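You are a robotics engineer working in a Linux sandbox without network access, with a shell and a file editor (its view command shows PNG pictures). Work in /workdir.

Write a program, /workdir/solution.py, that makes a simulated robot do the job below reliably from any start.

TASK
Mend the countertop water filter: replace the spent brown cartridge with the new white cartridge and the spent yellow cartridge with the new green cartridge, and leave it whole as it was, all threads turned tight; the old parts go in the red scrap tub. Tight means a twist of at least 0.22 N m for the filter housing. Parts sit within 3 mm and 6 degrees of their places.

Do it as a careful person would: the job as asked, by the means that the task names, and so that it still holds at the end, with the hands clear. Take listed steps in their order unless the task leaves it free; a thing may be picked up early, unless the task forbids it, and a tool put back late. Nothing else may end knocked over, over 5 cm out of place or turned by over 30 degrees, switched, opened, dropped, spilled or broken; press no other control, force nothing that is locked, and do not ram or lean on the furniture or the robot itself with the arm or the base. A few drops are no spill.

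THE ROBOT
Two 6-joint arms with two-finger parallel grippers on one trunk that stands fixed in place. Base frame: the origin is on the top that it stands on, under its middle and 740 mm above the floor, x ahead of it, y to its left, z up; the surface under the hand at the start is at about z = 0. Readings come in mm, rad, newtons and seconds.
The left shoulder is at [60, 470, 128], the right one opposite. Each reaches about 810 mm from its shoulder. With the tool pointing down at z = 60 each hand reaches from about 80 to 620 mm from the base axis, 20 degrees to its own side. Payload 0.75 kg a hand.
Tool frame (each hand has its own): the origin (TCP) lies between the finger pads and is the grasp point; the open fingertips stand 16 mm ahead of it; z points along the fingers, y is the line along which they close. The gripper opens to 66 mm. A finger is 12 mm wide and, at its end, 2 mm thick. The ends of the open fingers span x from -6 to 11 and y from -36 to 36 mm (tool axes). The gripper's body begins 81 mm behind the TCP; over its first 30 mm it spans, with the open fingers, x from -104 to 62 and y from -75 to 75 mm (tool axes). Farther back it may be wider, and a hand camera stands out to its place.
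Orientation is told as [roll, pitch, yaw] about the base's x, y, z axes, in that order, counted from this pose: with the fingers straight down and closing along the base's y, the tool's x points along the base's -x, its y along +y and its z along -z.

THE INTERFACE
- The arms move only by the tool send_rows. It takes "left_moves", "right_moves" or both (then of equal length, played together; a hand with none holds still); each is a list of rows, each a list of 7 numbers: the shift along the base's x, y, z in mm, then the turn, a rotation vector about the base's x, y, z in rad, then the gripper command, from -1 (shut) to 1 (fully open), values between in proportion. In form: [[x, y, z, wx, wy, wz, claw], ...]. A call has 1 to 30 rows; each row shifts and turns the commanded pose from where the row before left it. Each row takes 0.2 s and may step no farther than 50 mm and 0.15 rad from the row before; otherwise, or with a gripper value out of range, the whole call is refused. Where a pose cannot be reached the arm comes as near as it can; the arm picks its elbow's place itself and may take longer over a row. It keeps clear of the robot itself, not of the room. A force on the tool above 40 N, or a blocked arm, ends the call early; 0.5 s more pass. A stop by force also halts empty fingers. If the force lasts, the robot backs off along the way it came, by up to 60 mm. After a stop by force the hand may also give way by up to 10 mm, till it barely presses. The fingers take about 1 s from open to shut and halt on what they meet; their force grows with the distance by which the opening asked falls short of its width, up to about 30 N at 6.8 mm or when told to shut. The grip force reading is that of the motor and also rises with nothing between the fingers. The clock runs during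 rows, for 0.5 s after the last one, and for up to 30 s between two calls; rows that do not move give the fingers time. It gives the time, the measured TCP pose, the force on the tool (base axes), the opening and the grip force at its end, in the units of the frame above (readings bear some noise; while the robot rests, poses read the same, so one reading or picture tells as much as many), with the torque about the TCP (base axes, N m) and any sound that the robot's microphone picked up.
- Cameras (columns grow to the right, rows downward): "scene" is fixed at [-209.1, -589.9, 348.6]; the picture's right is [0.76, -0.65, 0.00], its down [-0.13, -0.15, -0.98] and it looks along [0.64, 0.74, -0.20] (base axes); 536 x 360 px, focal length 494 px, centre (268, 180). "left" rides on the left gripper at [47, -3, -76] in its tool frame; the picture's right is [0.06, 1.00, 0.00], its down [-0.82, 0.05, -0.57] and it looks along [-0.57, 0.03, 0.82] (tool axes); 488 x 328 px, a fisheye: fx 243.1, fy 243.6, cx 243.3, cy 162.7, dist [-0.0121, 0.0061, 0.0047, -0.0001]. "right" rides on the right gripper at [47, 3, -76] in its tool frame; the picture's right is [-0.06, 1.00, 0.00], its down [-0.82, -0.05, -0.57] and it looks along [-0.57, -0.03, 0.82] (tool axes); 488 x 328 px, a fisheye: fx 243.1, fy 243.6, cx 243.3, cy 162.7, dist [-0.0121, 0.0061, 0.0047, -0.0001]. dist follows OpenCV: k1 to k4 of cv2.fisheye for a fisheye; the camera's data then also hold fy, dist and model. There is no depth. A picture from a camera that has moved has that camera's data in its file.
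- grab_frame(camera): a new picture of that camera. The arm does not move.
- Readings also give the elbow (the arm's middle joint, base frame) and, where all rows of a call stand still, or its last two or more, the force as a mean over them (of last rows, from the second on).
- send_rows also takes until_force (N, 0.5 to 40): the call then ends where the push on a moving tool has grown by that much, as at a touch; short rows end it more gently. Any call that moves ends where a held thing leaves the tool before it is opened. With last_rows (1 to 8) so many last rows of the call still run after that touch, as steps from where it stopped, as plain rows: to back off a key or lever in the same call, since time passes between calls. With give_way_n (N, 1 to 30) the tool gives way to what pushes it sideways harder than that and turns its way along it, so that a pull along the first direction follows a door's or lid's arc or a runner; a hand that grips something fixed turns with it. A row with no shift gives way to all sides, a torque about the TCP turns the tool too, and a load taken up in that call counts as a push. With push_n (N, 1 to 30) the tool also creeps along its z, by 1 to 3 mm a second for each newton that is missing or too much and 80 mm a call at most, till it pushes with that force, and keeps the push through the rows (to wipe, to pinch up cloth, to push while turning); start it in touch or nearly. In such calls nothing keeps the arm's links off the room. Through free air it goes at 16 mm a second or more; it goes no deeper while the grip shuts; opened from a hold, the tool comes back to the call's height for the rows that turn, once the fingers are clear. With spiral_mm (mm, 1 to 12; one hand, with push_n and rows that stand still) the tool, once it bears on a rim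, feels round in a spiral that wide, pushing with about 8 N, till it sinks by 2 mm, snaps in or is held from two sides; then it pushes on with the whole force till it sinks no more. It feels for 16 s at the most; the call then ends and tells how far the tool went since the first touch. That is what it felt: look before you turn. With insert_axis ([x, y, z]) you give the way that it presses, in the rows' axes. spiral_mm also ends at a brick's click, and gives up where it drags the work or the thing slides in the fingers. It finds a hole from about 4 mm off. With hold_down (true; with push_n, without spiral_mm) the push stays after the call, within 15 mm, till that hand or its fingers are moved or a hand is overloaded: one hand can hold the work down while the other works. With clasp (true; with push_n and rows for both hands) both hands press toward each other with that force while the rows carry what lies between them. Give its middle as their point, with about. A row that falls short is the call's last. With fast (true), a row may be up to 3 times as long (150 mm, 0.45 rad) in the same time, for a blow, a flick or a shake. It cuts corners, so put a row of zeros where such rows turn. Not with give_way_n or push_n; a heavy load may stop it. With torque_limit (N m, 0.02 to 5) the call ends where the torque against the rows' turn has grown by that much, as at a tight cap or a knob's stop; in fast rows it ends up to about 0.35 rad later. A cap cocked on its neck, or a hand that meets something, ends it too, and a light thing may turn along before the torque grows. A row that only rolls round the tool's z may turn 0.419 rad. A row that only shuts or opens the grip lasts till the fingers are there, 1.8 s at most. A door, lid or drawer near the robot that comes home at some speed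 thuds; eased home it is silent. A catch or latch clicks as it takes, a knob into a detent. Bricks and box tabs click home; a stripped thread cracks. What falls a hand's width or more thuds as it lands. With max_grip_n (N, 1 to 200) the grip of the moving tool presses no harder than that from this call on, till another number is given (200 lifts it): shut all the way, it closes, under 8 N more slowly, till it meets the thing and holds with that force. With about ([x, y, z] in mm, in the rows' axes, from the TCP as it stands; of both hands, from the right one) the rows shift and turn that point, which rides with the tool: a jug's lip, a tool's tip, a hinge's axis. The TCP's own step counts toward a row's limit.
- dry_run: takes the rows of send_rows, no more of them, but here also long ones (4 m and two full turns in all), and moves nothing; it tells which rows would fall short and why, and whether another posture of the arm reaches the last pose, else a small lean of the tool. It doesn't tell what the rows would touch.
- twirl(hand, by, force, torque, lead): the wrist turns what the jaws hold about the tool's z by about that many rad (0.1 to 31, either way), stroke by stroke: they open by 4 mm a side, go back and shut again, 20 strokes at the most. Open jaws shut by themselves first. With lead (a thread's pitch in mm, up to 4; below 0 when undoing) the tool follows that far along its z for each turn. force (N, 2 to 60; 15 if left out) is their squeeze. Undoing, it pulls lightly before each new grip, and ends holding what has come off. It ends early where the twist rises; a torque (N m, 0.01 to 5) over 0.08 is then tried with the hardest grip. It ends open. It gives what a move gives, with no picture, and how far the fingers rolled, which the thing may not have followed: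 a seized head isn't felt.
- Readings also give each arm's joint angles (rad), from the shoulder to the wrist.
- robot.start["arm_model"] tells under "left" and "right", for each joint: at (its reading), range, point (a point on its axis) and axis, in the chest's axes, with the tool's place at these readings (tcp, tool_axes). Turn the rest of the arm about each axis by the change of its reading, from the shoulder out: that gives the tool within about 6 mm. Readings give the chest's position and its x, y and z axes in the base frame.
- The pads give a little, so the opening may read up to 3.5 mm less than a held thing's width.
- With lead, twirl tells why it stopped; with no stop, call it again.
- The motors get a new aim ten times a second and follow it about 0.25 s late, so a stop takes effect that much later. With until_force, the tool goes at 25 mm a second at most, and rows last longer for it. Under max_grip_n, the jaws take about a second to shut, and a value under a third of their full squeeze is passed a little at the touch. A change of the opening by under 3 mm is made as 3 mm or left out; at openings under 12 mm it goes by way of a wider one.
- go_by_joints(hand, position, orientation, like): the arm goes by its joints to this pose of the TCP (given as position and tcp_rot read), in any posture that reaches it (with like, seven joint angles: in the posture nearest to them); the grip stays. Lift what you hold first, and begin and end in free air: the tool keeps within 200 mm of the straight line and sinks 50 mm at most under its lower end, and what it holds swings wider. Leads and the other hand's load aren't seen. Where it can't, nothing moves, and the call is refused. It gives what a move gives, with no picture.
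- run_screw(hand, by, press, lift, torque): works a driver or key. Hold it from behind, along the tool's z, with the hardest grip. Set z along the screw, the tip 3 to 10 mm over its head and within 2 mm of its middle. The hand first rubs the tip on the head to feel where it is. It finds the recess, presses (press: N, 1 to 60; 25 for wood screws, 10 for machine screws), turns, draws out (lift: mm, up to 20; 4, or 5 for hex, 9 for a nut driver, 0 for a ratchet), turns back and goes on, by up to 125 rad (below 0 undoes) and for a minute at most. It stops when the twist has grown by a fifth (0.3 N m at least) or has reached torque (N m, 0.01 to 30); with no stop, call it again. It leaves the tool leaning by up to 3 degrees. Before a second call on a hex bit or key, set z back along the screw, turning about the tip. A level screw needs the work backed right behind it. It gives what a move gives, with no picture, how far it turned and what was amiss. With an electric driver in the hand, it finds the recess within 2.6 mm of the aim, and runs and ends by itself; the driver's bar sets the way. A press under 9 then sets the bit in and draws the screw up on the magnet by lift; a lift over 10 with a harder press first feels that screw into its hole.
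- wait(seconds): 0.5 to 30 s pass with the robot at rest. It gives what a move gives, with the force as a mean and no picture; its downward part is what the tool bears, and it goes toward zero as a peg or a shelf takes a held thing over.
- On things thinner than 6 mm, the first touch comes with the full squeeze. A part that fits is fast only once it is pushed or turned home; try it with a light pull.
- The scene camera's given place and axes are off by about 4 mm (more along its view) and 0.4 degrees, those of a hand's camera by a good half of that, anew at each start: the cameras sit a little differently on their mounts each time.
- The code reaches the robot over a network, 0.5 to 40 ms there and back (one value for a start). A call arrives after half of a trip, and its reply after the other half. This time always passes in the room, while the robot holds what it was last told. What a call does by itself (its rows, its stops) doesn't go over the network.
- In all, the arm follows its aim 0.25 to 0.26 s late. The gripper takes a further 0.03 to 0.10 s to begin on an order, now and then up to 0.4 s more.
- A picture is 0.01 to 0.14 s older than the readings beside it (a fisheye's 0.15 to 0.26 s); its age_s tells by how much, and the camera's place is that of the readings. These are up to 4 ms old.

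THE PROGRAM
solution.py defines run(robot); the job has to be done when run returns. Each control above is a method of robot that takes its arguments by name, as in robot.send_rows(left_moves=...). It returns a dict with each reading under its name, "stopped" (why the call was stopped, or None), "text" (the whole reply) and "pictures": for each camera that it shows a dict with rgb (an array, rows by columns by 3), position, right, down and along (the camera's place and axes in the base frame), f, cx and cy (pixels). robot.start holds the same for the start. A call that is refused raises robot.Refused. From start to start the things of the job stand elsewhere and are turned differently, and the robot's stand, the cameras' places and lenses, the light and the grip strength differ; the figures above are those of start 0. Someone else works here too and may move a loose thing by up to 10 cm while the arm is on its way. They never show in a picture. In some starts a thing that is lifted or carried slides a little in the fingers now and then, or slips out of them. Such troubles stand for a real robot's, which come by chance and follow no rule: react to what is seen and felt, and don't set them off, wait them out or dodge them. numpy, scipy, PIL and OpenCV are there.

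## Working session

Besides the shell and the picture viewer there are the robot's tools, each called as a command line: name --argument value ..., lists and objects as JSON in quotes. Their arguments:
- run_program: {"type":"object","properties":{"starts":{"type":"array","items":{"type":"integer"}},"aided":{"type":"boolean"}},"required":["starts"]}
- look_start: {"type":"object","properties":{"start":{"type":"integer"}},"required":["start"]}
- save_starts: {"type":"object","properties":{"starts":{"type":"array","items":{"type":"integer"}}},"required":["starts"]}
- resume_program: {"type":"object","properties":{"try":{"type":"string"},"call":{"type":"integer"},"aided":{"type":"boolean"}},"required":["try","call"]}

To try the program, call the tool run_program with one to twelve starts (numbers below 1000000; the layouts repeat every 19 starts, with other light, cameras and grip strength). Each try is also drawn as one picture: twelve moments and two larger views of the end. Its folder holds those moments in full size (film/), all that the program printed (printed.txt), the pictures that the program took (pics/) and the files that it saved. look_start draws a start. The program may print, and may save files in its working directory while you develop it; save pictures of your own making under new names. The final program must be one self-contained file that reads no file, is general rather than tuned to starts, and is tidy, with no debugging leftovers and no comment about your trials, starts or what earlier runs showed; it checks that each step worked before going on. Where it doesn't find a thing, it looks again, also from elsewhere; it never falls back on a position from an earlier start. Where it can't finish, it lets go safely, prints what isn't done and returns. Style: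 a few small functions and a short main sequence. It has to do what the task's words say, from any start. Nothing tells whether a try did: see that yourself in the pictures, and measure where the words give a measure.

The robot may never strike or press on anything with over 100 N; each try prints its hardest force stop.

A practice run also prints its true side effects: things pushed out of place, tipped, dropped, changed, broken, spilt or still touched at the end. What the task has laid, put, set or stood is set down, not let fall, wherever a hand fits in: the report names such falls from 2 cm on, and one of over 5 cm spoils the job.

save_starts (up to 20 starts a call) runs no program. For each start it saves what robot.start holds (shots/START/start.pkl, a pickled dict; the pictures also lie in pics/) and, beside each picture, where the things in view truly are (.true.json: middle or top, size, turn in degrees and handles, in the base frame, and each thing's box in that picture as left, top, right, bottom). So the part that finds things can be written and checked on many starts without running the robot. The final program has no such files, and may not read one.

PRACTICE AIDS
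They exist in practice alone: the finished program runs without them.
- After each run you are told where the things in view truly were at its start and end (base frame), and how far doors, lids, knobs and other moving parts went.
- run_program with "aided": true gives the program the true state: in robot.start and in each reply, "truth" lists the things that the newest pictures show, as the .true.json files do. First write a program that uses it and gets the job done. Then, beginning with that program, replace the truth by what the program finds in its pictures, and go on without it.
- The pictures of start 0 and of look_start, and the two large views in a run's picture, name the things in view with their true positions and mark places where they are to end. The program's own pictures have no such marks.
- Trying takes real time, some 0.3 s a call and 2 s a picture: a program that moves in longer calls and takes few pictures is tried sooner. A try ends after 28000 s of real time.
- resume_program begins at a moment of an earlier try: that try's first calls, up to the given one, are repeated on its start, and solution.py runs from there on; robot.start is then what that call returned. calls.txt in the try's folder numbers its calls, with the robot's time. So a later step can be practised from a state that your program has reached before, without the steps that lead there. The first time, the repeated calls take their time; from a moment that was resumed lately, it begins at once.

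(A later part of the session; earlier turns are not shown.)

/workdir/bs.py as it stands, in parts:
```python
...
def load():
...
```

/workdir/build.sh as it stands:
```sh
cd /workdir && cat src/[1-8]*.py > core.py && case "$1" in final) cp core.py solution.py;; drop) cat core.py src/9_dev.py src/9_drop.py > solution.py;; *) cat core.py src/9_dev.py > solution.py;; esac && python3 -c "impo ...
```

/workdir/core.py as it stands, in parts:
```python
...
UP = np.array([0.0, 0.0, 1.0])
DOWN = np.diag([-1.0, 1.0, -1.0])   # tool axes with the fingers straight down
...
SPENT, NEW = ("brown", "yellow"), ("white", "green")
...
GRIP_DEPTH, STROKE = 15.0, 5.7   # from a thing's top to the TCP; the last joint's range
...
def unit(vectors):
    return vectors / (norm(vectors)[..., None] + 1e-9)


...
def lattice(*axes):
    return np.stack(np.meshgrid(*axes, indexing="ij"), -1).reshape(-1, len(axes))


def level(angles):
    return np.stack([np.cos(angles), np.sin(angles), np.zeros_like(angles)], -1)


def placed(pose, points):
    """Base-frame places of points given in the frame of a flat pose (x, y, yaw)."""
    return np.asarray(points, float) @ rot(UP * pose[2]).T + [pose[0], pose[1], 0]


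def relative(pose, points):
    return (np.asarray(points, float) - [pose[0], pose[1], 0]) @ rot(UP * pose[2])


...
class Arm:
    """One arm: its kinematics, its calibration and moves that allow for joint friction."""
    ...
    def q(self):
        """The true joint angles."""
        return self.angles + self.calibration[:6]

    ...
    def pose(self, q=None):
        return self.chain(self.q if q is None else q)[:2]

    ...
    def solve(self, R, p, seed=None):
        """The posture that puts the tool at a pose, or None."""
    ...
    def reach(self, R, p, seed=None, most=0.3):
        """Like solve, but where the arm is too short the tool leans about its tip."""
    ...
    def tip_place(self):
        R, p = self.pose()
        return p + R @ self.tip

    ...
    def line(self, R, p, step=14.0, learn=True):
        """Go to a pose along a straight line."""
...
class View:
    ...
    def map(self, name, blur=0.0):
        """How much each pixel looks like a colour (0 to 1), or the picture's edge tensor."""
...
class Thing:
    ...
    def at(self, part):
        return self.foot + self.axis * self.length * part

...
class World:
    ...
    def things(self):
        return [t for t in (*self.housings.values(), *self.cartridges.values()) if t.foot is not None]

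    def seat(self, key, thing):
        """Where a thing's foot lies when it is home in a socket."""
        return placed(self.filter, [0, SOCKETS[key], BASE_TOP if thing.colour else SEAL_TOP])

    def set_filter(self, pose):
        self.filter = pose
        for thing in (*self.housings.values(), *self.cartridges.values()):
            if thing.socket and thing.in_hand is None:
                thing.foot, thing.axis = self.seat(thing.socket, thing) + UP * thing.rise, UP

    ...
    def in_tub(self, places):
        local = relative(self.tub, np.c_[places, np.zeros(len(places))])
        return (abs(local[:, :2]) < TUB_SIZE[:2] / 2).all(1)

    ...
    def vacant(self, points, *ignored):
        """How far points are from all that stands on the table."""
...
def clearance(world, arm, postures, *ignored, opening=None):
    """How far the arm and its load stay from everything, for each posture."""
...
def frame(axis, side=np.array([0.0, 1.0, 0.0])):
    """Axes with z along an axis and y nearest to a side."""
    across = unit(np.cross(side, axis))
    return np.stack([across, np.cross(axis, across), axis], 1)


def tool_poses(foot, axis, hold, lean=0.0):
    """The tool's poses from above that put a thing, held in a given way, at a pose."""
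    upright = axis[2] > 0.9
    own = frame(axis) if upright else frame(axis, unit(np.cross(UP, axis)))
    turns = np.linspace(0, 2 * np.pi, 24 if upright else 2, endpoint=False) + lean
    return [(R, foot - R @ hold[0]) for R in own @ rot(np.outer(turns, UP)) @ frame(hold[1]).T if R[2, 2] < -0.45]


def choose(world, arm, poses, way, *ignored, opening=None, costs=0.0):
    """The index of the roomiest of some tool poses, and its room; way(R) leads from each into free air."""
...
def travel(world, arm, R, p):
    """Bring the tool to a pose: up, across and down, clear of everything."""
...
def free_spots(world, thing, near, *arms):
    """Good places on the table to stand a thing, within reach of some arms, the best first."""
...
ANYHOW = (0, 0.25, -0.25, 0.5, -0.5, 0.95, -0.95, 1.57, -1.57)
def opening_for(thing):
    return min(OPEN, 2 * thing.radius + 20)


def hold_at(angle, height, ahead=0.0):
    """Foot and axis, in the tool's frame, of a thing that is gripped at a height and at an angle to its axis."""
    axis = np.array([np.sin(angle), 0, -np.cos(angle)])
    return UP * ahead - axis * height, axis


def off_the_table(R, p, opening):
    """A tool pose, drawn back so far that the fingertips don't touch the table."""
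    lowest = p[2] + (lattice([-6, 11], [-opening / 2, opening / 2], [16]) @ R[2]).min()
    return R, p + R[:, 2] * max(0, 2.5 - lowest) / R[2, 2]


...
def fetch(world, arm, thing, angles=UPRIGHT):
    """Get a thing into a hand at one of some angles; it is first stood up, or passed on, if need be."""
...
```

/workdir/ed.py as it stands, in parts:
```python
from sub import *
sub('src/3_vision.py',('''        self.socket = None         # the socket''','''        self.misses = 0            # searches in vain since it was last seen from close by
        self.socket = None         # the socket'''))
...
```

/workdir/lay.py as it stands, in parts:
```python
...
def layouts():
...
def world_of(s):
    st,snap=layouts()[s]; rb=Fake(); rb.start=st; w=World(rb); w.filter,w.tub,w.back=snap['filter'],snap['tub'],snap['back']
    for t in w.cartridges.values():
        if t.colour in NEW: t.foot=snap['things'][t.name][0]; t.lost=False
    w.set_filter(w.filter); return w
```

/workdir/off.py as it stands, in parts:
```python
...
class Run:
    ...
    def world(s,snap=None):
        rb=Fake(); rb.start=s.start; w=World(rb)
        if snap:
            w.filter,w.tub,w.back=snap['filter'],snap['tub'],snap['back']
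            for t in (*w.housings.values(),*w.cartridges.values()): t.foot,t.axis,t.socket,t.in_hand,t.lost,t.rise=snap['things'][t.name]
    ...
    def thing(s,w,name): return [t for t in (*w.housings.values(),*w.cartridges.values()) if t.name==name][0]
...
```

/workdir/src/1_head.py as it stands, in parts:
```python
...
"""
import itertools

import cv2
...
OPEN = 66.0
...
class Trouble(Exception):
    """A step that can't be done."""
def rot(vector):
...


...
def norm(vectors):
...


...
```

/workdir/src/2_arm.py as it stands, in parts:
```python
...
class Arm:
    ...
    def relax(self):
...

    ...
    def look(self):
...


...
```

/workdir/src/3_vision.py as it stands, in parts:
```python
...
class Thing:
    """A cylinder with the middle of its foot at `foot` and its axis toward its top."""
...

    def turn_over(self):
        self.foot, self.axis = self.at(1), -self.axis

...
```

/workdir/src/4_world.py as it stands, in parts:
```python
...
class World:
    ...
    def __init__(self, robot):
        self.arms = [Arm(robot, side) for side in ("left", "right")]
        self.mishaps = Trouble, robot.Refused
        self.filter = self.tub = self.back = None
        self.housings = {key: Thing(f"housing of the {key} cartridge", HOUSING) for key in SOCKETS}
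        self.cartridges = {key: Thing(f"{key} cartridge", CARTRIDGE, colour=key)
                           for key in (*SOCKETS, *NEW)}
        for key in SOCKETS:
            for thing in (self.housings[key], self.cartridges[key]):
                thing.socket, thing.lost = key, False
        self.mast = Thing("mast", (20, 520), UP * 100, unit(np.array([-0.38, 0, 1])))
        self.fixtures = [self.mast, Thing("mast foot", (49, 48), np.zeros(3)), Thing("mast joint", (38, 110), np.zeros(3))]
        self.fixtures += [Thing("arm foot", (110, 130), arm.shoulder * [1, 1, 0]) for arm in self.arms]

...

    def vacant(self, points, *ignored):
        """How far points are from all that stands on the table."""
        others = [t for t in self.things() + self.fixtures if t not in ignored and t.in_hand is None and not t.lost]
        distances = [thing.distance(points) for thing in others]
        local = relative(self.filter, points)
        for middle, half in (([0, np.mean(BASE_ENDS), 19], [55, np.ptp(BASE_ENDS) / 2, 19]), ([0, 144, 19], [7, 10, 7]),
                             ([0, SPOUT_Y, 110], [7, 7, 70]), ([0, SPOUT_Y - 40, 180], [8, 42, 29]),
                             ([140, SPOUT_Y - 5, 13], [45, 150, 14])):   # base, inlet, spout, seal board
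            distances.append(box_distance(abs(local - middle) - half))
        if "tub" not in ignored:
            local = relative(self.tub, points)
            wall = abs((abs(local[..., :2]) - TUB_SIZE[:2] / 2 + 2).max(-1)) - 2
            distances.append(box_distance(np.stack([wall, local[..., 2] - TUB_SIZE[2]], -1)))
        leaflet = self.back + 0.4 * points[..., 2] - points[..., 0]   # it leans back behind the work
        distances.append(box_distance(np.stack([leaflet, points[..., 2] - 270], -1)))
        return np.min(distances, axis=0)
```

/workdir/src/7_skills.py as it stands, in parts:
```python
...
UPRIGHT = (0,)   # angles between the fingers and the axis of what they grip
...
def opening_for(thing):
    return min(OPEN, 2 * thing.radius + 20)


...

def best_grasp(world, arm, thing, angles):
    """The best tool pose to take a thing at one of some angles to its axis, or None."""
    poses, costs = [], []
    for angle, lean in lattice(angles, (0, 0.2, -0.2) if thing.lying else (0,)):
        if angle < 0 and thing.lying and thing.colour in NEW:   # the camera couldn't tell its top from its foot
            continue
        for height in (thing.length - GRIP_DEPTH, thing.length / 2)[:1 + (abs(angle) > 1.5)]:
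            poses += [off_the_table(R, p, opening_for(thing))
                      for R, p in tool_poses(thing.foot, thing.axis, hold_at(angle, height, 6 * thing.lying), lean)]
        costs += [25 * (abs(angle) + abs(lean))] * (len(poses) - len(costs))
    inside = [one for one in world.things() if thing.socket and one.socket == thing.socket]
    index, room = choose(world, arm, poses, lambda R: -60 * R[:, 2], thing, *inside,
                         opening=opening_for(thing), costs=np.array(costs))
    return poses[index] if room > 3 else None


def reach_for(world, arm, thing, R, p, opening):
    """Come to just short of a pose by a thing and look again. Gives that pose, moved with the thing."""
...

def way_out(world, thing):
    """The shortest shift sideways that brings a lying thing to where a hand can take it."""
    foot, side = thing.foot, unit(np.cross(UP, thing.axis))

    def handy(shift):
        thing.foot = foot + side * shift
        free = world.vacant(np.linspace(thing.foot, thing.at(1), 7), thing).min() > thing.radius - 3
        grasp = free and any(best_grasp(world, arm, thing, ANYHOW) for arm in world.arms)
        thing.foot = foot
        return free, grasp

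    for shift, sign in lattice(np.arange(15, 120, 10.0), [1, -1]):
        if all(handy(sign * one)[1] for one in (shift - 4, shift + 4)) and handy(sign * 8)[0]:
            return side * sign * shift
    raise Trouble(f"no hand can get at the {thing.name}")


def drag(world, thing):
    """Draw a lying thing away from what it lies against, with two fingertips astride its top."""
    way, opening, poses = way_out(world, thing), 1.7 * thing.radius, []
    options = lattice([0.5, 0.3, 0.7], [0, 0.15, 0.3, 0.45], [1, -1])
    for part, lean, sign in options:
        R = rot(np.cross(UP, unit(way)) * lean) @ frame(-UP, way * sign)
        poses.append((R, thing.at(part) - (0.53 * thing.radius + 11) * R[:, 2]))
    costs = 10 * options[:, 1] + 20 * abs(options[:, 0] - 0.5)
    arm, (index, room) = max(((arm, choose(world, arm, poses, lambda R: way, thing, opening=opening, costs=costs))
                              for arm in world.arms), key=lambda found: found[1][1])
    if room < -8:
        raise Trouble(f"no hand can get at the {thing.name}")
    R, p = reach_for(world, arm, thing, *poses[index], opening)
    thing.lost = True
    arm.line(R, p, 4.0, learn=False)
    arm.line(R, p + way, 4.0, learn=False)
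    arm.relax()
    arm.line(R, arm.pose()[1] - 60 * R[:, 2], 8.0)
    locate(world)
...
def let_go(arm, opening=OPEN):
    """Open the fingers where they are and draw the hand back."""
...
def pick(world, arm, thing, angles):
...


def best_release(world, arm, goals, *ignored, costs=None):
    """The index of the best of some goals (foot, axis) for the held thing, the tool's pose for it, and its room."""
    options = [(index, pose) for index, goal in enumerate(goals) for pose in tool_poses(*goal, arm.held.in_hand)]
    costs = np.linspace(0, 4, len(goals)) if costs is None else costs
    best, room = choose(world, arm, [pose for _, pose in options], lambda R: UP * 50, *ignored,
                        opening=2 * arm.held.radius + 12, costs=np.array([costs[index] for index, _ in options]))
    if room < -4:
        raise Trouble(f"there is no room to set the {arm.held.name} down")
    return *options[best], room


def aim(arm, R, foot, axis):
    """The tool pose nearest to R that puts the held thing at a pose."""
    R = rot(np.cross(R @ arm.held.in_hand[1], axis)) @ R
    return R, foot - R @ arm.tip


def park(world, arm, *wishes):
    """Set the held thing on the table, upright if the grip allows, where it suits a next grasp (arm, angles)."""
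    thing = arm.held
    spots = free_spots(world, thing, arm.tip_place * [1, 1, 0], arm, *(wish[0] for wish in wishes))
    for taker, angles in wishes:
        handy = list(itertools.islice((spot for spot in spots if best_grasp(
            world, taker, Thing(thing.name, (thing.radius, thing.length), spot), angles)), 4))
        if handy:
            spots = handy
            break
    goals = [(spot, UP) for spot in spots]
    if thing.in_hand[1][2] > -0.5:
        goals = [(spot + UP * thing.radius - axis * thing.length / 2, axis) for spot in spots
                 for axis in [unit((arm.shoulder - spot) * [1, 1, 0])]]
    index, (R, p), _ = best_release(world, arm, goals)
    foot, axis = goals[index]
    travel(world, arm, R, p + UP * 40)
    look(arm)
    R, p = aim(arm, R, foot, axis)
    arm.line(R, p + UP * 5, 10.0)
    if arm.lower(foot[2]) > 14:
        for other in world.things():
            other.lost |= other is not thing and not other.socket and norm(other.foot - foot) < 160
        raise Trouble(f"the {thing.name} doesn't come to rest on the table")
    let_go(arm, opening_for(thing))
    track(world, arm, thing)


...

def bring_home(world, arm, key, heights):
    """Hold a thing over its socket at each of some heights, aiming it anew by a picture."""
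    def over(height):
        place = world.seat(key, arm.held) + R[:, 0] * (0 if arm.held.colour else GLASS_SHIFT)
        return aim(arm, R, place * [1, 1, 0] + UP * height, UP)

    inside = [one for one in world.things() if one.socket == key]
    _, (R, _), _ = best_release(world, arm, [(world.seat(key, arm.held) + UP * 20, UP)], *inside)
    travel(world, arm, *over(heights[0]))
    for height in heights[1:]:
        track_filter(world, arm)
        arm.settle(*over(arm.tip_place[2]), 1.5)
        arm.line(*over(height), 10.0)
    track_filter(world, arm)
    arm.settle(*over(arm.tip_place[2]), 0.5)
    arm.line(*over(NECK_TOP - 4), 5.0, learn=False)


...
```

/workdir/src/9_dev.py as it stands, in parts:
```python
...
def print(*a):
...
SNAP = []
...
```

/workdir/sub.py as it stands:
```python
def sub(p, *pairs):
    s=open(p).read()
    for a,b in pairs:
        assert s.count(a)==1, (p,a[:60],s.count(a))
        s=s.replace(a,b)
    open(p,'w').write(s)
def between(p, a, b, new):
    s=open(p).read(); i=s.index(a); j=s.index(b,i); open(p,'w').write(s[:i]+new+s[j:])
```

```bash
cd /workdir && grep -v ' roll \| grip \| swing \| line \|>> rest\| settle \| see ' runs/029_start41/trace.txt | awk -F'[][ ]+' '$2>=399 && $2<=520' | cut -c1-170 | awk '/choose/{c++; l=$0; next} {if(c)print "   choose x" c " last " l; c=0; print}' | head -50
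```

```text
[399 t=649]     align 1 True filter [302.6 -70.4] -0.4 fit 164/0.96 err [ 2.6 -0.4]
[399 t=649]     in_socket green cartridge yellow 0.81
[399 t=649] >> close_housing right yellow
[399 t=649] >> put_on right housing of the yellow cartridge yellow
   choose x6 last [399 t=649]     choose right 24 13 room 8
[399 t=649] >> pick right housing of the yellow cartridge
   choose x1 last [399 t=649]     choose right 24 13 room 8
[405 t=662]     track housing of the yellow cartridge est [ 150.1 -278.9   27. ] tilt 90.0 err [4.1 1.1 0. ] truetilt 90
[414 t=672]     hold housing of the yellow cartridge 0.80 [-57.7   0.    3.6] 91.0 gap 52.8 est [ 151.6 -278.7   66.3] tilt 90.7 err [4.6 2.3 1.3] truetilt 90
[414 t=672] >> park right
   choose x5 last [414 t=672]     choose right 4 0 room 42
[419 t=682]     hold housing of the yellow cartridge 0.79 [-57.1   0.1   2.1] 91.5 gap 52.5 est [ 141.4 -215.5   68.5] tilt 90.3 err [2.4 3.5 1.5] truetilt 89
[422 t=687]        lower r 2 p [ 142.  -216.2   31.5] tip z 28.4  F [-1.6, -1.0, 17.1] T [-0.36, 0.13, -0.02] j6 -0.01 gap 52.5 1.3737616283456227
[422 t=687] >> let_go right
[427 t=692]     track housing of the yellow cartridge est [ 138.4 -213.8   27. ] tilt 90.0 err [2.4 3.2 0. ] truetilt 90
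   choose x6 last [427 t=692]     choose right 24 13 room 45
[427 t=692] >> pick right housing of the yellow cartridge
   choose x1 last [427 t=692]     choose right 24 13 room 45
[431 t=697]     track housing of the yellow cartridge est [ 138.6 -213.8   27. ] tilt 90.0 err [2.6 3.2 0. ] truetilt 90
[441 t=708]     hold housing of the yellow cartridge 0.81 [-56.1   0.3   2.1] 91.3 gap 52.5 est [ 138.3 -215.3   68.8] tilt 90.8 err [2.3 3.7 0.8] truetilt 90
[441 t=708] >> park right
   choose x5 last [441 t=708]     choose right 4 0 room 34
[444 t=711]     hold housing of the yellow cartridge 0.83 [-55.7   0.4   1.4] 91.8 gap 52.5 est [ 144.  -170.2   72.3] tilt 90.6 err [2.  3.8 1.3] truetilt 89
[451 t=720]        lower r 6 p [ 141.3 -164.5   20.2] tip z 17.7  F [0.3, -3.1, 26.4] T [-0.42, 0.06, 0.05] j6 0.00 gap 49.4 -9.30497446241386
[451 t=720] >> let_go right
[456 t=726]     track housing of the yellow cartridge est [ 136.9 -163.8   27. ] tilt 90.0 err [2.9 4.2 0. ] truetilt 90
   choose x6 last [456 t=726]     choose right 24 12 room 65
[456 t=726] >> pick right housing of the yellow cartridge
   choose x1 last [456 t=726]     choose right 24 12 room 65
[461 t=732]     track housing of the yellow cartridge est [ 137.5 -162.8   27. ] tilt 90.0 err [3.5 5.2 0. ] truetilt 90
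[469 t=741]     hold housing of the yellow cartridge 0.69 [-97.9  -0.4   5.2] 90.0 gap 52.5 est [ 139.6 -161.6   68.6] tilt 90.5 err [3.6 6.4 0.6] truetilt 90
[469 t=741] >> park right
   choose x5 last [469 t=741]     choose right 4 0 room 47
[472 t=744]     hold housing of the yellow cartridge 0.72 [-97.6  -0.5   4.8] 89.9 gap 52.5 est [ 142.5 -108.3   70.4] tilt 89.5 err [3.5 6.7 1.4] truetilt 89
[475 t=749]        lower r 2 p [ 130.9 -148.    32.8] tip z 27.9  F [0.7, -1.5, 12.6] T [-0.39, 0.1, -0.02] j6 0.01 gap 52.5 0.9152339726348551
[475 t=749] >> let_go right
[480 t=754]     track housing of the yellow cartridge est [ 143.7 -108.7   27. ] tilt 90.0 err [3.7 6.3 0. ] truetilt 90
   choose x6 last [480 t=754]     choose right 24 12 room 44
[480 t=754] >> pick right housing of the yellow cartridge
   choose x1 last [480 t=754]     choose right 24 12 room 44
[484 t=759]     track housing of the yellow cartridge est [ 144.1 -108.4   27. ] tilt 90.0 err [4.1 6.6 0. ] truetilt 90
[493 t=769]     hold housing of the yellow cartridge 0.69 [-97.4   0.1   4.8] 90.0 gap 52.5 est [ 146.  -106.2   70. ] tilt 90.9 err [4.  6.8 1. ] truetilt 91
[493 t=769] >> park right
   choose x5 last [493 t=769]     choose right 4 0 room 37
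[496 t=772]     hold housing of the yellow cartridge 0.68 [-97.3   0.5   4.9] 90.1 gap 52.5 est [145.9 -48.5  74.1] tilt 90.1 err [3.9 6.5 0.1] truetilt 90
[499 t=777]        lower r 2 p [133.6 -89.   32.2] tip z 27.8  F [2.0, 0.7, 11.7] T [-0.32, 0.05, -0.11] j6 0.00 gap 52.5 0.8381729494437984
[499 t=777] >> let_go right
[504 t=782]     track housing of the yellow cartridge est [142.1 -49.3  27. ] tilt 90.0 err [3.1 5.7 0. ] truetilt 90
   choose x6 last [504 t=782]     choose right 24 12 room 37
[504 t=782] >> pick right housing of the yellow cartridge
```

```bash
cd /workdir && cat lay.py; echo ----; cat t25.py; echo ----; head -12 viz.py; echo ----; for f in runs/0*/trace.txt; do grep -H "held thing left\|has left the" $f | grep PRINT | cut -c1-120; done
```

```text
from off import *
import os
def layouts():
    if os.path.exists('lay.pkl'): return pickle.load(open('lay.pkl','rb'))
    out={}
    for d in sorted(glob.glob('runs/0*_start*'))[::-1]:
        s=int(d.split('start')[1])%19
        if s in out or not os.path.exists(d+'/log.pkl'): continue
        try: st,L,SN=pickle.load(open(d+'/log.pkl','rb'))
        except Exception: continue
        if 'left' not in (st.get('pictures') or {}) or 'right' not in st['pictures']: continue
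        sn=[x for x in SN if x['kind']=='open_housing' and len(list(x['things'].values())[0])==6 and 'arm_model' in st]
        if sn: out[s]=({k:v for k,v in st.items() if k!='truth'},sn[0])
        else:
            sn=[x for x in SN if x['kind']=='open_housing']
            if sn and 'arm_model' in st:
                sn[0]['things']={k:(v+(0.0,)*6)[:6] for k,v in sn[0]['things'].items()}; sn[0].setdefault('back',sn[0]['filter'][0]+130); out[s]=(st,sn[0])
    pickle.dump(out,open('lay.pkl','wb')); return out
def world_of(s):
    st,snap=layouts()[s]; rb=Fake(); rb.start=st; w=World(rb); w.filter,w.tub,w.back=snap['filter'],snap['tub'],snap['back']
    for t in w.cartridges.values():
        if t.colour in NEW: t.foot=snap['things'][t.name][0]; t.lost=False
    w.set_filter(w.filter); return w
----
from lay import *
def job(s):
    w=world_of(s); a=w.arms[0]; line=f"{s} tub {w.tub[:2]} {np.degrees(w.tub[2]):.0f} "; t0=time.time()
    for k in SPENT:
        th=w.cartridges[k]; ang=laying_angles(w,a,th); a.held=th; th.in_hand=hold_at(ang[0],80)
        try: (R,p),room=place_in_tub(w,a)
        except Trouble: return line+'FAIL'
        ax=unit(R@th.in_hand[1]*[1,1,0]); th.foot=(p-ax*80)*[1,1,0]+UP*20.5; th.axis=ax; th.socket=None; a.held=th.in_hand=None
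        line+=f'| {len(ang)} {ang[0]} room {room:.0f} at {relative(w.tub,th.at(.5))[:2].round()} h {np.degrees(np.arctan2(ax[1],ax[0])-w.tub[2])%360:.0f} '
    return line+'%.1fs'%(time.time()-t0)
if __name__=='__main__':
    from multiprocessing import Pool
    print(*Pool(2).map(job,sorted(layouts())),sep='\n')
----
import numpy as np, cv2
from PIL import Image
import core
from core import *
def draw(view,w,things=(),edges=True,scale=1,reach=None):
    im=cv2.resize(np.clip(view.rgb,0,255).astype(np.uint8),None,fx=scale,fy=scale,interpolation=cv2.INTER_CUBIC)
    m=cv2.resize(view.clear,None,fx=scale,fy=scale,interpolation=cv2.INTER_NEAREST)==0
    im[m]=(im[m]*0.6).astype(np.uint8)
    def dots(px,c):
        for x,y in (px+.5)*scale-.5:
            if 0<=x<im.shape[1]-1 and 0<=y<im.shape[0]-1: im[int(round(y)),int(round(x))]=c
    if edges and w.filter is not None:
----
runs/018_start7/trace.txt:[99 t=165] PRINT Mishap: the left arm was stopped: stopped in row 14 (left hand): the held thi
runs/018_start7/trace.txt:[321 t=446] PRINT Mishap: the left arm was stopped: stopped in row 6 (left hand): the held thi
runs/024_start11/trace.txt:[97 t=177] PRINT Mishap: the left arm was stopped: stopped in row 12 (left hand): the held th
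runs/025_start2/trace.txt:[301 t=479] PRINT Mishap: the left arm was stopped: stopped in row 6 (left hand): the held thi
runs/027_start22/trace.txt:[174 t=280] PRINT Mishap: the left arm was stopped: stopped in row 6 (left hand): the held th
runs/028_start32/trace.txt:[323 t=559] PRINT Mishap: the left arm was stopped: stopped in row 9 (left hand): the held th
runs/029_start41/trace.txt:[1190 t=1573] PRINT Mishap: the right arm was stopped: stopped in row 7 (right hand): the hel
```

```bash
cd /workdir && python3 - <<'E'
import glob,json,re
seen={}
for d in sorted(glob.glob('shots/*')):
    s=int(d.split('/')[-1]); T={}
    for f in glob.glob(d+'/**/*.true.json',recursive=True):
        j=json.load(open(f)); j=j if isinstance(j,list) else j.get('things',j)
        for t in j:
            if 'centre' in t: T[t['name']]=t
    if 'leaflet' in T and 'black cartridge' in T and s%19 not in seen:
        seen[s%19]=1; L=T['leaflet']; b=T['black cartridge']['centre']
        print(s%19,b[:2],L['centre'],L['yaw'],L.get('size'),L.get('tilt'),'dx',L['centre'][0]-b[0], T.get('seal board',{}).get('size'))
E
```

```text
1 [250.0, -20.0] [484.0, 185.0, 133.0] -88.0 [420.0, 193.0, 265.0] 0 dx 234.0 [290.0, 80.0, 26.0]
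10 [300.0, -70.0] [549.0, 154.0, 133.0] -90.0 [420.0, 193.0, 265.0] 0 dx 249.0 None
11 [300.0, -70.0] [562.0, 175.0, 133.0] -81.0 [420.0, 193.0, 265.0] 0 dx 262.0 None
12 [200.0, -70.0] [495.0, 2.0, 133.0] -90.0 [420.0, 193.0, 265.0] 0 dx 295.0 [290.0, 80.0, 26.0]
13 [200.0, -70.0] [517.0, 63.0, 133.0] -90.0 [420.0, 193.0, 265.0] 0 dx 317.0 [290.0, 80.0, 26.0]
16 [200.0, -20.0] [498.0, 83.0, 133.0] -92.0 [420.0, 193.0, 265.0] 0 dx 298.0 [290.0, 80.0, 26.0]
17 [200.0, -70.0] [428.0, 137.0, 133.0] -89.0 [420.0, 193.0, 265.0] 0 dx 228.0 [290.0, 80.0, 26.0]
18 [300.0, -70.0] [608.0, 43.0, 133.0] -89.0 [420.0, 193.0, 265.0] 0 dx 308.0 None
2 [200.0, -70.0] [510.0, 76.0, 133.0] -88.0 [420.0, 193.0, 265.0] 0 dx 310.0 [290.0, 80.0, 26.0]
4 [300.0, -70.0] [599.0, 26.0, 133.0] -91.0 [420.0, 193.0, 265.0] 0 dx 299.0 None
7 [200.0, -70.0] [504.0, 39.0, 133.0] -90.0 [420.0, 193.0, 265.0] 0 dx 304.0 [290.0, 80.0, 26.0]
8 [250.0, 30.0] [489.0, 240.0, 133.0] -90.0 [420.0, 193.0, 265.0] 0 dx 239.0 [290.0, 80.0, 26.0]
9 [300.0, -70.0] [569.0, 149.0, 133.0] -101.0 [420.0, 193.0, 265.0] 0 dx 269.0 [290.0, 80.0, 26.0]
```

```bash
cd /workdir && cat > t32.py <<'E'
from off import *
import core
def why(w,arm,th,angles):
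    out=[]
    for angle,lean in lattice(angles,(0,.2,-.2,.4,-.4)):
        for h in (th.length-GRIP_DEPTH,th.length/2)[:1+(abs(angle)>1.5)]:
            for R,p in tool_poses(th.foot,th.axis,hold_at(angle,h,6),lean):
                R,p=off_the_table(R,p,opening_for(th)); q=arm.solve(R,p)
                if q is None: continue
                near=arm.reach(R,p-60*R[:,2],q,.12)
                if near is None: continue
                c=clearance(w,arm,np.linspace(q,near,4),th,opening=opening_for(th)).min()
                b=w.back; w.back=900; c2=clearance(w,arm,np.linspace(q,near,4),th,opening=opening_for(th)).min()
                c3=clearance(w,arm,np.linspace(q,near,4),th,opening=2*th.radius+8).min(); w.back=b
                out.append((round(c2),round(c),round(c3),angle,lean,h,round(q[4],2),round(q[5],2)))
    return sorted(out,reverse=True)[:6]
for name,nm in (('029_start30','green cartridge'),('029_start46','brown cartridge'),('029_start48','yellow cartridge')):
    r=Run(name); w=r.world(r.SNAP[-1]); th=r.thing(w,nm); print(name,th.at(.5),th.axis,'back',w.back,'filter',w.filter,'tub',w.tub)
    for a in w.arms: print('  ',a.side,[tuple(map(float,x)) for x in why(w,a,th,ANYHOW)])
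E
python3 t32.py
```

```text
029_start30 [ 373.6 -189.    16.5] [0. 1. 0.] back 427.1826454494004 filter [305.5 -74.6   0. ] tub [322.  206.   -1.5]
   left [(-19.0, -23.0, -19.0, 0.5, 0.2, 80.0, 0.7, -1.47), (-20.0, -31.0, -20.0, -0.5, 0.2, 80.0, 0.69, 1.7), (-22.0, -22.0, -22.0, 0.95, -0.4, 80.0, 0.54, -0.59), (-24.0, -24.0, -22.0, 0.5, 0.0, 80.0, 0.56, -1.68), (-24.0, -37.0, -23.0, -0.5, 0.0, 80.0, 0.56, 1.47), (-25.0, -25.0, -25.0, 0.95, -0.2, 80.0, 0.75, -0.71)]
   right [(-13.0, -26.0, -8.0, 1.57, 0.4, 80.0, 1.48, 2.19), (-13.0, -27.0, -8.0, -1.57, 0.4, 80.0, 1.48, -0.95), (-14.0, -14.0, -10.0, 1.57, 0.2, 80.0, 1.26, 2.25), (-14.0, -14.0, -10.0, 1.57, 0.2, 47.5, 1.22, 2.2), (-14.0, -14.0, -10.0, -1.57, 0.2, 47.5, 1.22, -0.94), (-14.0, -14.0, -12.0, -1.57, 0.2, 80.0, 1.26, -0.89)]
029_start46 [343.3 186.2  16.5] [0.8 0.7 0. ] back 374.6034366496938 filter [243.4  28.3  -0. ] tub [274.  318.   -1.3]
   left [(37.0, -87.0, 36.0, -1.57, 0.4, 47.5, 1.51, 1.52), (36.0, -55.0, 38.0, 1.57, 0.4, 47.5, 1.51, -1.62), (29.0, -72.0, 35.0, -1.57, 0.2, 47.5, 1.23, 1.51), (28.0, -40.0, 33.0, 1.57, 0.2, 47.5, 1.23, -1.63), (23.0, -112.0, 28.0, -1.57, 0.4, 80.0, 1.51, 1.46), (22.0, -80.0, 27.0, 1.57, 0.4, 80.0, 1.51, -1.68)]
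   right []
029_start48 [ 372.5 -107.3   16.5] [0.2 1.  0. ] back 421.61025114533174 filter [290.2 -65.7   0. ] tub [298.  210.   -1.5]
   left [(1.0, -59.0, 2.0, 0.95, 0.4, 80.0, 1.41, -0.9), (-3.0, -38.0, -2.0, 0.95, 0.2, 80.0, 1.14, -1.05), (-5.0, -64.0, -4.0, -0.95, 0.4, 80.0, 1.4, 2.25), (-8.0, -65.0, -8.0, -0.5, 0.2, 80.0, 0.91, 1.43), (-9.0, -49.0, -8.0, -0.95, 0.2, 80.0, 1.13, 2.09), (-10.0, -47.0, -10.0, 0.5, 0.0, 80.0, 0.79, -1.96)]
   right [(-6.0, -22.0, -5.0, 1.57, 0.2, 80.0, 1.36, 2.52), (-7.0, -44.0, -6.0, 1.57, 0.4, 80.0, 1.56, 2.46), (-9.0, -9.0, -9.0, 1.57, 0.0, 80.0, 1.2, 2.64), (-10.0, -29.0, -9.0, -1.57, 0.2, 80.0, 1.37, -0.62), (-10.0, -51.0, -9.0, -1.57, 0.4, 80.0, 1.56, -0.68), (-11.0, -16.0, -10.0, 1.57, 0.2, 47.5, 1.29, 2.48)]
```

```bash
cd /workdir && python3 - <<'E'
import pickle,numpy as np,glob
np.set_printoptions(precision=0,suppress=True,linewidth=200)
tot=0;n=0
for d in sorted(glob.glob('runs/0*_start*')):
    try: st,L,SN=pickle.load(open(d+'/log.pkl','rb'))
    except Exception: continue
    if len(L)<150: continue
    n+=1
    for i,(name,k,r) in enumerate(L):
        if r.get('stopped') and 'left the tool' in r['stopped']:
            side='left' if 'left_moves' in k else 'right'
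            sn=[x for x in SN if x['call']<=i][-1]; held=sn.get('held')
            # time since the grip closed
            j=i
            while j>0 and not (L[j][0]=='send_rows' and side+'_moves' in L[j][1] and L[j][1][side+'_moves'][0][6]>-0.9): j-=1
            print(d[5:],i+1,held,'at',np.array(r[side+'_position']),'from',np.array(L[j+1][2][side+'_position']),'dt %.0f'%(r['time_s']-L[j+1][2]['time_s']),'rows',len(k[side+'_moves']),r['stopped'][11:17], 'step %.0f'%np.abs(np.array(k[side+'_moves'])[:,:3]).max())
print(n,'runs')
E
```

```text
011_start16 261 [None, None] at [ 207. -108.  236.] from [ 206. -110.  146.] dt 7 rows 13 row 13 step 10
014_start6 250 [None, None] at [265. 123. 141.] from [258. 124. 139.] dt 3 rows 16 row 9  step 0
014_start6 305 [None, None] at [228. 147. 143.] from [233. 153. 141.] dt 4 rows 16 row 15 step 0
014_start6 377 ['housing of the brown cartridge', None] at [247. 193. 140.] from [247. 193. 140.] dt 0 rows 2 row 2  step 0
018_start7 99 ['housing of the brown cartridge', None] at [ 60. 112. 227.] from [202.  24. 143.] dt 12 rows 23 row 14 step 13
018_start7 321 [None, None] at [260.  90. 188.] from [202.  24. 143.] dt 2 rows 28 row 6  step 21
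023_start7 119 [None, None] at [ 90. -53.  54.] from [ 80. -52. 114.] dt -3 rows 2 row 2  step 8
024_start11 97 [None, None] at [297.  14. 251.] from [301.  13. 155.] dt 7 rows 14 row 12 step 12
025_start2 218 ['housing of the brown cartridge', None] at [229.  15. 154.] from [198.  12. 147.] dt 14 rows 30 row 20 step 0
025_start2 301 ['housing of the brown cartridge', None] at [226. -48. 197.] from [228. -51. 131.] dt 7 rows 13 row 6  step 40
027_start22 174 [None, None] at [199. 243. 142.] from [200. 243.  99.] dt 2 rows 6 row 6  step 15
028_start32 323 [None, None] at [144. 161.  37.] from [144. 160.  37.] dt -1 rows 25 row 9  step 11
029_start41 1190 [None, None] at [141. -37.  71.] from [140. -38.  31.] dt 2 rows 7 row 7  step 17
58 runs
```

```bash
cd /workdir && cat > t33.py <<'E'
"""kinematic mock: can fetch() get a lying thing into the wanted hand?"""
from lay import *
import core, collections
C=core
def send(s,commands,**o):
    s.command=np.array(commands[-1]); s.angles=s.command.copy(); s.stopped=None
    s.gap=s.opening if s.opening>0 else s.gap; return True
Arm.send=send; Arm.sync=lambda s:None
def lower(s,h):
    R,p=s.pose(); s.line(R,p+UP*(h-s.tip_place[2])); return 0.0
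Arm.lower=lower
def close_on(arm,t): arm.opening=0; arm.gap=2*t.radius-2; N['pick']+=1
C.close_on=close_on; C.look=lambda arm:None
def track(w,a,t):
    if t.lying: t.axis=unit(t.axis*[1,1,0]); t.foot=t.foot*[1,1,0]+UP*t.radius
    else: t.axis=UP; t.foot=t.foot*[1,1,0]
C.track=track; C.track_filter=lambda w,a:None
N=collections.Counter(); _wo=C.way_out; W={}
def way_out(w,t,*a):
    r=_wo(w,t,*a); W['way']=r; return r
C.way_out=way_out
def locate(w):
    for t in w.things():
        if t.lost: t.foot=t.foot+W['way']; t.lost=False; N['drag']+=1
C.locate=locate
def case(i):
    rng=np.random.default_rng(i); s=sorted(layouts())[i%len(layouts())]; w=world_of(s); N.clear()
    side=rng.integers(2); key=SPENT[side]; arm=w.arms[side]
    for a in w.arms:
        a.lag_up*=0; a.lag_down*=0; a.command=a.angles=a.solve(DOWN,a.shoulder*[1,.9,0]+[200,0,290]); a.synced=True
    if side:
        t=w.cartridges['white']; t.socket='brown'; b=w.cartridges['brown']; b.socket=None; b.axis=level(w.tub[2]+np.pi/2); b.foot=placed(w.tub,[18,-47,20.5]); w.set_filter(w.filter)
    h=w.housings[key]; h.socket=None
    if KIND=='h': th=h
    else:
        h.foot=free_spots(w,h,w.seat(key,h)*[1,1,0],arm)[0]; w.cartridges[key].socket=None
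        th=w.cartridges[NEW[side]]; w.cartridges[key].foot=None
    th.lost=True
    while True:
        mid=w.seat(key,th)*[1,1,0]+np.r_[rng.normal(0,110,2)+[-50,0],th.radius]; ax=level(rng.uniform(0,2*np.pi)); foot=mid-ax*th.length/2
        b=w.back; w.back+=20; room=w.vacant(np.linspace(foot+ax*8,foot+ax*(th.length-8),9)).min()-th.radius; w.back=b
        if room>-2 and mid[0]>-40 and not w.in_tub(mid[None,:2])[0]: break
    th.foot,th.axis,th.lost=foot,ax,False; w.back=max(w.back,foot[0]+40); t0=time.time(); res='ok'; N['dare']=0
    try: C.fetch(w,arm,th)
    except Trouble as e: res=str(e)
    return i,s,side,res,relative(w.filter,mid)[:2].round(),mid[:2].round(),round(np.degrees(np.arctan2(ax[1],ax[0]))),dict(N),round(time.time()-t0,1)
if __name__=='__main__':
    from multiprocessing import Pool
    KIND=sys.argv[1]; ids=list(map(int,sys.argv[3:])) or range(int(sys.argv[2]))
    out=Pool(2).map(case,ids,1); bad=[o for o in out if o[3]!='ok']
    print(len(bad),'of',len(out),'fail; picks',collections.Counter(o[7].get('pick',0) for o in out if o[3]=='ok'),'drags',sum(o[7].get('drag',0) for o in out),'max t',max(o[8] for o in out))
    for o in bad[:28]: print(*o)
E
time python3 t33.py h 120
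```

```text
86 of 120 fail; picks Counter({2: 34}) drags 11 max t 5.1
0 0 1 there is no room to set the housing of the yellow cartridge down [-119.  -81.] [ 234. -100.] -51 {'dare': 0, 'pick': 1} 1.1
1 1 0 there is no room to set the housing of the brown cartridge down [-169.  184.] [ 82. 167.] -44 {'dare': 0, 'pick': 1} 1.1
5 5 1 the right hand can't get at the housing of the yellow cartridge [-196. -113.] [ 108. -185.] 103 {'dare': 0, 'pick': 6} 5.1
6 6 0 there is no room to set the housing of the brown cartridge down [-166.  -12.] [89. 20.] -77 {'dare': 0, 'pick': 1} 0.9
8 8 1 the right hand can't get at the housing of the yellow cartridge [-196. -237.] [  45. -204.] -76 {'dare': 0, 'pick': 6} 4.8
10 10 1 there is no room to set the housing of the yellow cartridge down [-130. -171.] [ 165. -240.] 54 {'dare': 0, 'pick': 1} 1.0
11 11 0 there is no room to set the housing of the brown cartridge down [-140.   33.] [160. -37.] -71 {'dare': 0, 'pick': 1} 0.8
13 13 1 there is no room to set the housing of the yellow cartridge down [-210. -142.] [ -16. -215.] -26 {'dare': 0, 'pick': 1} 1.1
14 14 0 there is no room to set the housing of the brown cartridge down [-89. 222.] [212. 150.] -86 {'dare': 0, 'pick': 1} 1.0
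15 15 1 the right hand can't get at the housing of the yellow cartridge [-194.   82.] [107.  14.] 150 {'dare': 0, 'pick': 6} 4.8
16 16 1 the right hand can't get at the housing of the yellow cartridge [-207. -162.] [   2. -180.] 56 {'dare': 0, 'pick': 6} 5.1
17 17 1 there is no room to set the housing of the yellow cartridge down [-150. -153.] [  49. -221.] -67 {'dare': 0, 'pick': 1} 0.9
18 0 1 there is no room to set the housing of the yellow cartridge down [-174.  -11.] [178. -31.] 30 {'dare': 0, 'pick': 1} 0.8
19 1 1 the right hand can't get at the housing of the yellow cartridge [-135.  -28.] [114. -45.] 147 {'dare': 0, 'pick': 6} 4.9
21 3 0 there is no room to set the housing of the brown cartridge down [-223.  255.] [ 79. 185.] -108 {'dare': 0, 'drag': 1, 'pick': 1} 1.9
22 4 1 a place is out of the right arm's reach [-143. -276.] [ 147. -344.] 133 {'dare': 0, 'pick': 1} 1.2
24 6 0 there is no room to set the housing of the brown cartridge down [-174.   60.] [83. 93.] -21 {'dare': 0, 'pick': 1} 0.9
25 7 1 the right hand can't get at the housing of the yellow cartridge [-127.  -46.] [  78. -113.] 68 {'dare': 0, 'pick': 6} 5.0
26 8 1 a place is out of the right arm's reach [ -95. -261.] [ 145. -230.] 121 {'dare': 0, 'pick': 1} 1.5
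27 9 0 there is no room to set the housing of the brown cartridge down [-190.   51.] [116. -19.] -38 {'dare': 0, 'pick': 1} 0.8
29 11 1 the right hand can't get at the housing of the yellow cartridge [-296.  -79.] [   4. -149.] 67 {'dare': 0, 'pick': 6} 4.8
30 12 0 no hand can get at the housing of the brown cartridge [-107.  -17.] [ 91. -87.] 66 {'dare': 0} 1.4
33 15 1 there is no room to set the housing of the yellow cartridge down [-223.   26.] [ 79. -43.] -88 {'dare': 0, 'pick': 1} 0.7
34 16 0 no hand can get at the housing of the brown cartridge [-29. 196.] [178. 178.] 170 {'dare': 0} 0.4
35 17 0 there is no room to set the housing of the brown cartridge down [ 35. 212.] [234. 143.] -19 {'dare': 0, 'pick': 1} 0.9
36 0 0 the left hand can't get at the housing of the brown cartridge [-184.  264.] [168. 244.] 101 {'dare': 0, 'pick': 6} 4.8
37 1 0 there is no room to set the housing of the brown cartridge down [-99. -60.] [149. -78.] -107 {'dare': 0, 'pick': 1} 0.7
38 2 0 there is no room to set the housing of the brown cartridge down [ 98. 134.] [297.  66.] -80 {'dare': 0, 'pick': 1} 0.8
real	1m54.906s
user	3m42.921s
sys	0m3.953s
```

```bash
cd /workdir && cp -r src src_029 && python3 - <<'E'
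from sub import *
sub('src/4_world.py',
("""        self.filter = self.tub = self.back = None
""","""        self.filter = self.tub = self.back = None
        self.daring = 0   # steps by which the margins are cut to get at a thing in a tight place
"""),
("""        leaflet = self.back + 0.4 * points[..., 2] - points[..., 0]   # it leans back behind the work
""","""        leaflet = self.back + 12 * self.daring + 0.4 * points[..., 2] - points[..., 0]   # it leans back
"""))
sub('src/7_skills.py',
("""    return min(OPEN, 2 * thing.radius + 20)
""","""    return min(OPEN, 2 * thing.radius + (12 if thing.lying else 20))
"""),
("(0, 0.2, -0.2) if thing.lying","(0, 0.2, -0.2, 0.4, -0.4) if thing.lying"),
("    return poses[index] if room > 3 else None","    return poses[index] if room > 3 - 1.5 * world.daring else None"))
between('src/7_skills.py','def way_out(','def close_on(','''def way_out(world, thing):
    """The shortest shift sideways that brings a lying thing to where a hand can take it, or None."""
    for way in np.outer(np.outer(np.arange(15, 120, 10), [1, -1]), unit(np.cross(UP, thing.axis))):
        moved = [thing.posed(thing.foot + unit(way) * far, thing.axis) for far in (8, norm(way) - 4, norm(way) + 4)]
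        if all(world.has_room(one, -3, thing) for one in moved) and all(
                any(best_grasp(world, arm, one, ANYHOW, thing) for arm in world.arms) for one in moved[1:]):
            return way
    return None


def drag(world, thing):
    """Draw a lying thing away from what it lies against, with two fingertips astride its top. False if it can't."""
    way, opening, poses = way_out(world, thing), 1.7 * thing.radius, []
    if way is None:
        return False
    options = lattice([0.5, 0.3, 0.7], [0, 0.15, 0.3, 0.45], [1, -1])
    for part, lean, sign in options:
        R = rot(np.cross(UP, unit(way)) * lean) @ frame(-UP, way * sign)
        poses.append((R, thing.at(part) - (0.53 * thing.radius + 11) * R[:, 2]))
    costs = 10 * options[:, 1] + 20 * abs(options[:, 0] - 0.5)
    arm, (index, room) = max(((arm, choose(world, arm, poses, lambda R: way, thing, opening=opening, costs=costs))
                              for arm in world.arms), key=lambda found: found[1][1])
    if room < -8:
        return False
    R, p = reach_for(world, arm, thing, *poses[index], opening)
    thing.lost = True
    arm.line(R, p, 4.0, learn=False)
    arm.line(R, p + way, 4.0, learn=False)
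    arm.relax()
    arm.line(R, arm.pose()[1] - 60 * R[:, 2], 8.0)
    locate(world)
    return True


''')
sub('src/7_skills.py',
("def best_grasp(world, arm, thing, angles):","def best_grasp(world, arm, thing, angles, *ignored):"),
("""lambda R: -60 * R[:, 2], thing, *inside,
""","""lambda R: -60 * R[:, 2], thing, *inside, *ignored,
"""))
between('src/7_skills.py','def best_release(','def aim(','''def best_release(world, arm, goals, *ignored, costs=None):
    """The index of the best of some goals (foot, axis) for the held thing, the tool's pose for it, and its room."""
    options = [(index, pose) for index, goal in enumerate(goals) for pose in tool_poses(*goal, arm.held.in_hand)]
    costs = np.linspace(0, 4, len(goals)) if costs is None else costs
    best, room = choose(world, arm, [pose for _, pose in options], lambda R: UP * 50, *ignored,
                        opening=2 * arm.held.radius + 12, costs=np.array([costs[index] for index, _ in options]))
    if room < -4:
        raise Trouble(f"there is no room to set the {arm.held.name} down")
    return *options[best], room


''')
between('src/7_skills.py','def park(','def bring_home(','''def resting_poses(world, arm, *takers):
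    """Poses on the table at which the hand can leave what it holds, upright if the grip allows; the best first."""
    thing = arm.held
    for spot in free_spots(world, thing, arm.tip_place * [1, 1, 0], arm, *takers):
        poses = [(spot, UP)] if thing.in_hand[1][2] < -0.5 else [
            (spot + UP * thing.radius - axis * thing.length / 2, axis) for axis in level(np.arange(8) * np.pi / 4)]
        for pose in poses:
            with contextlib.suppress(Trouble):
                if world.has_room(thing.posed(*pose), 8) and best_release(world, arm, [pose])[2] > 3:
                    yield pose


def park(world, arm, *wishes):
    """Set the held thing on the table where it suits the first possible of some next grasps (arm, angles)."""
    thing = arm.held
    for wish in (*wishes, None):
        goals = list(itertools.islice((pose for pose in resting_poses(world, arm, *(one[0] for one in wishes))
                                       if not wish or best_grasp(world, wish[0], thing.posed(*pose), wish[1])), 4))
        if goals:
            break
    index, (R, p), _ = best_release(world, arm, goals)
    foot, axis = goals[index]
    travel(world, arm, R, p + UP * 40)
    look(arm)
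    R, p = aim(arm, R, foot, axis)
    arm.line(R, p + UP * 5, 10.0)
    if arm.lower(foot[2]) > 14:
        for other in world.things():
            other.lost |= other is not thing and not other.socket and norm(other.foot - foot) < 160
        raise Trouble(f"the {thing.name} doesn't come to rest on the table")
    let_go(arm, min(OPEN, 2 * thing.radius + 20))
    track(world, arm, thing)


def fetch(world, arm, thing, angles=UPRIGHT):
    """Get a thing into a hand at one of some angles; it is first stood up, or passed on, if need be."""
    ways = [(arm, angles)] + [(one, ANYHOW[:count]) for count in (1, 7, 9) for one in (arm, world.other(arm))]
    for _ in range(16):
        if arm.held is thing and abs(np.subtract(angles, thing.grip_angle)).min() < 0.22:
            return
        for one in world.arms:
            if one.held:
                park(world, one, ways[0], ways[1], ways[3], ways[4])
        way = next((way for way in ways if best_grasp(world, way[0], thing, way[1])), None)
        if way:
            pick(world, way[0], thing, way[1])
            world.daring = 0
        elif not (thing.lying and drag(world, thing)):
            world.daring = min(world.daring + 1, 10)
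    raise Trouble(f"the {arm.side} hand can't get at the {thing.name}")


''')
sub('src/1_head.py',("import itertools\n","import contextlib\nimport itertools\n"))
sub('src/3_vision.py',("""    def turn_over(self):""","""    def posed(self, foot, axis):
        \"\"\"A stand-in for the thing at another pose.\"\"\"
        return Thing(self.name, (self.radius, self.length), foot, axis, self.colour)

    def turn_over(self):"""))
sub('src/4_world.py',("""    def vacant(self""","""    def has_room(self, thing, margin, *ignored):
        return self.vacant(np.linspace(thing.at(0.15), thing.at(0.85), 7), *ignored).min() > thing.radius + margin

    def vacant(self"""))
E
sed -i 's/th.foot,th.axis,th.lost=foot,ax,False;/th.foot,th.axis,th.lost=foot,ax,False;/; s/def close_on(arm,t): /def close_on(arm,t): N["dare"]=max(N["dare"],W["w"].daring); /; s/N.clear()/N.clear(); W["w"]=w/' t33.py
sh build.sh && time python3 t33.py h 120
```

```text
1597 core.py
6 of 120 fail; picks Counter({3: 65, 2: 49}) drags 11 max t 12.7
11 11 0 a place is out of the left arm's reach [-140.   33.] [160. -37.] -71 {'dare': 0, 'pick': 1} 3.7
59 5 1 a place is out of the right arm's reach [-153. -150.] [ 150. -223.] 2 {'dare': 0, 'pick': 1} 4.1
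60 6 0 a place is out of the left arm's reach [142.  69.] [399.  94.] 115 {'dare': 5, 'pick': 1} 12.0
89 17 1 the right arm has no clear way [   1. -285.] [ 200. -353.] -71 {'dare': 0, 'pick': 1} 1.9
101 11 0 a place is out of the left arm's reach [-145.  191.] [155. 120.] 170 {'dare': 0, 'pick': 1} 4.7
119 11 0 a place is out of the left arm's reach [-209.  163.] [91. 92.] 31 {'dare': 0, 'pick': 1} 3.8
real	3m36.934s
user	7m7.766s
sys	0m2.416s
```

```bash
cd /workdir && cat > t34.py <<'E'
import t33,sys,traceback
from t33 import *
t33.KIND=sys.argv[1]
_f=C.fetch
def f(w,*a):
    try: _f(w,*a)
    except Trouble as e:
        tb=e.__traceback__; fr=[]
        while tb: fr.append(tb.tb_frame); tb=tb.tb_next
        print([ (x.f_code.co_name,x.f_lineno) for x in fr][1:])
        L=fr[-1].f_locals; arm=L.get('self') or L.get('arm')
        with np.printoptions(precision=2):
            print('  q',arm.q,'p0',arm.pose()[1].round(),'->',L.get('p'),'z',L['R'][:,2] if 'R' in L else None,'last',[x for x in L.get('postures',[]) if x is not None][-1:], L.get('best',[0])[0])
        raise
C.fetch=f
for i in sys.argv[2:]: print(case(int(i))[:4])
E
python3 t34.py h 11 59 60 89 101 119
```

```text
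[('fetch', 1330), ('pick', 1263), ('approach', 1190), ('reach_for', 1180), ('line', 255)]
  q [ 1.42  1.    0.53 -0.11  2.13 -0.18] p0 [154.  -7.  81.] -> [153.92   5.38  62.79] z [-0.    0.58 -0.81] last [array([ 1.42,  1.  ,  0.53, -0.11,  2.13, -0.18])] 0
(11, 11, np.int64(0), "a place is out of the left arm's reach")
[('fetch', 1330), ('pick', 1263), ('approach', 1190), ('reach_for', 1180), ('line', 255)]
  q [ 1.45  0.99  0.56 -0.08  2.13 -0.14] p0 [129.   7.  81.] -> [129.96  -5.4   62.79] z [-0.   -0.58 -0.81] last [array([ 1.45,  1.  ,  0.58, -0.08,  2.14, -0.14])] 0
(59, 5, np.int64(1), "a place is out of the right arm's reach")
[('fetch', 1327), ('park', 1315), ('let_go', 1259), ('line', 255)]
  q [ 1.46  0.65  1.1  -0.06  1.89 -0.12] p0 [118.  45. 102.] -> [118.02  15.4  156.68] z [ 0.    0.48 -0.88] last [array([ 1.47,  0.76,  0.74, -0.06,  2.14, -0.13])] 0
(60, 6, np.int64(0), "a place is out of the left arm's reach")
[('fetch', 1327), ('park', 1307), ('travel', 956)]
  q [-0.11 -0.18  2.5   0.49  1.32  0.96] p0 [ 215. -395.   72.] -> [   5.29 -121.26  140.49] z [ 0.79  0.21 -0.58] last [] -16.163774231987617
(89, 17, np.int64(1), 'the right arm has no clear way')
[('fetch', 1330), ('pick', 1263), ('approach', 1190), ('reach_for', 1180), ('line', 255)]
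  q [ 1.41  1.    0.53 -0.11  2.13 -0.18] p0 [154.  -7.  81.] -> [154.     5.39  62.79] z [-0.    0.58 -0.81] last [array([ 1.41,  1.  ,  0.53, -0.11,  2.13, -0.18])] 0
(101, 11, np.int64(0), "a place is out of the left arm's reach")
[('fetch', 1330), ('pick', 1263), ('approach', 1190), ('reach_for', 1180), ('line', 255)]
  q [ 1.42  1.    0.53 -0.11  2.13 -0.18] p0 [154.  -7.  81.] -> [153.62   5.33  62.79] z [ 0.    0.58 -0.81] last [array([ 1.42,  1.  ,  0.53, -0.11,  2.13, -0.18])] 0
(119, 11, np.int64(0), "a place is out of the left arm's reach")
```

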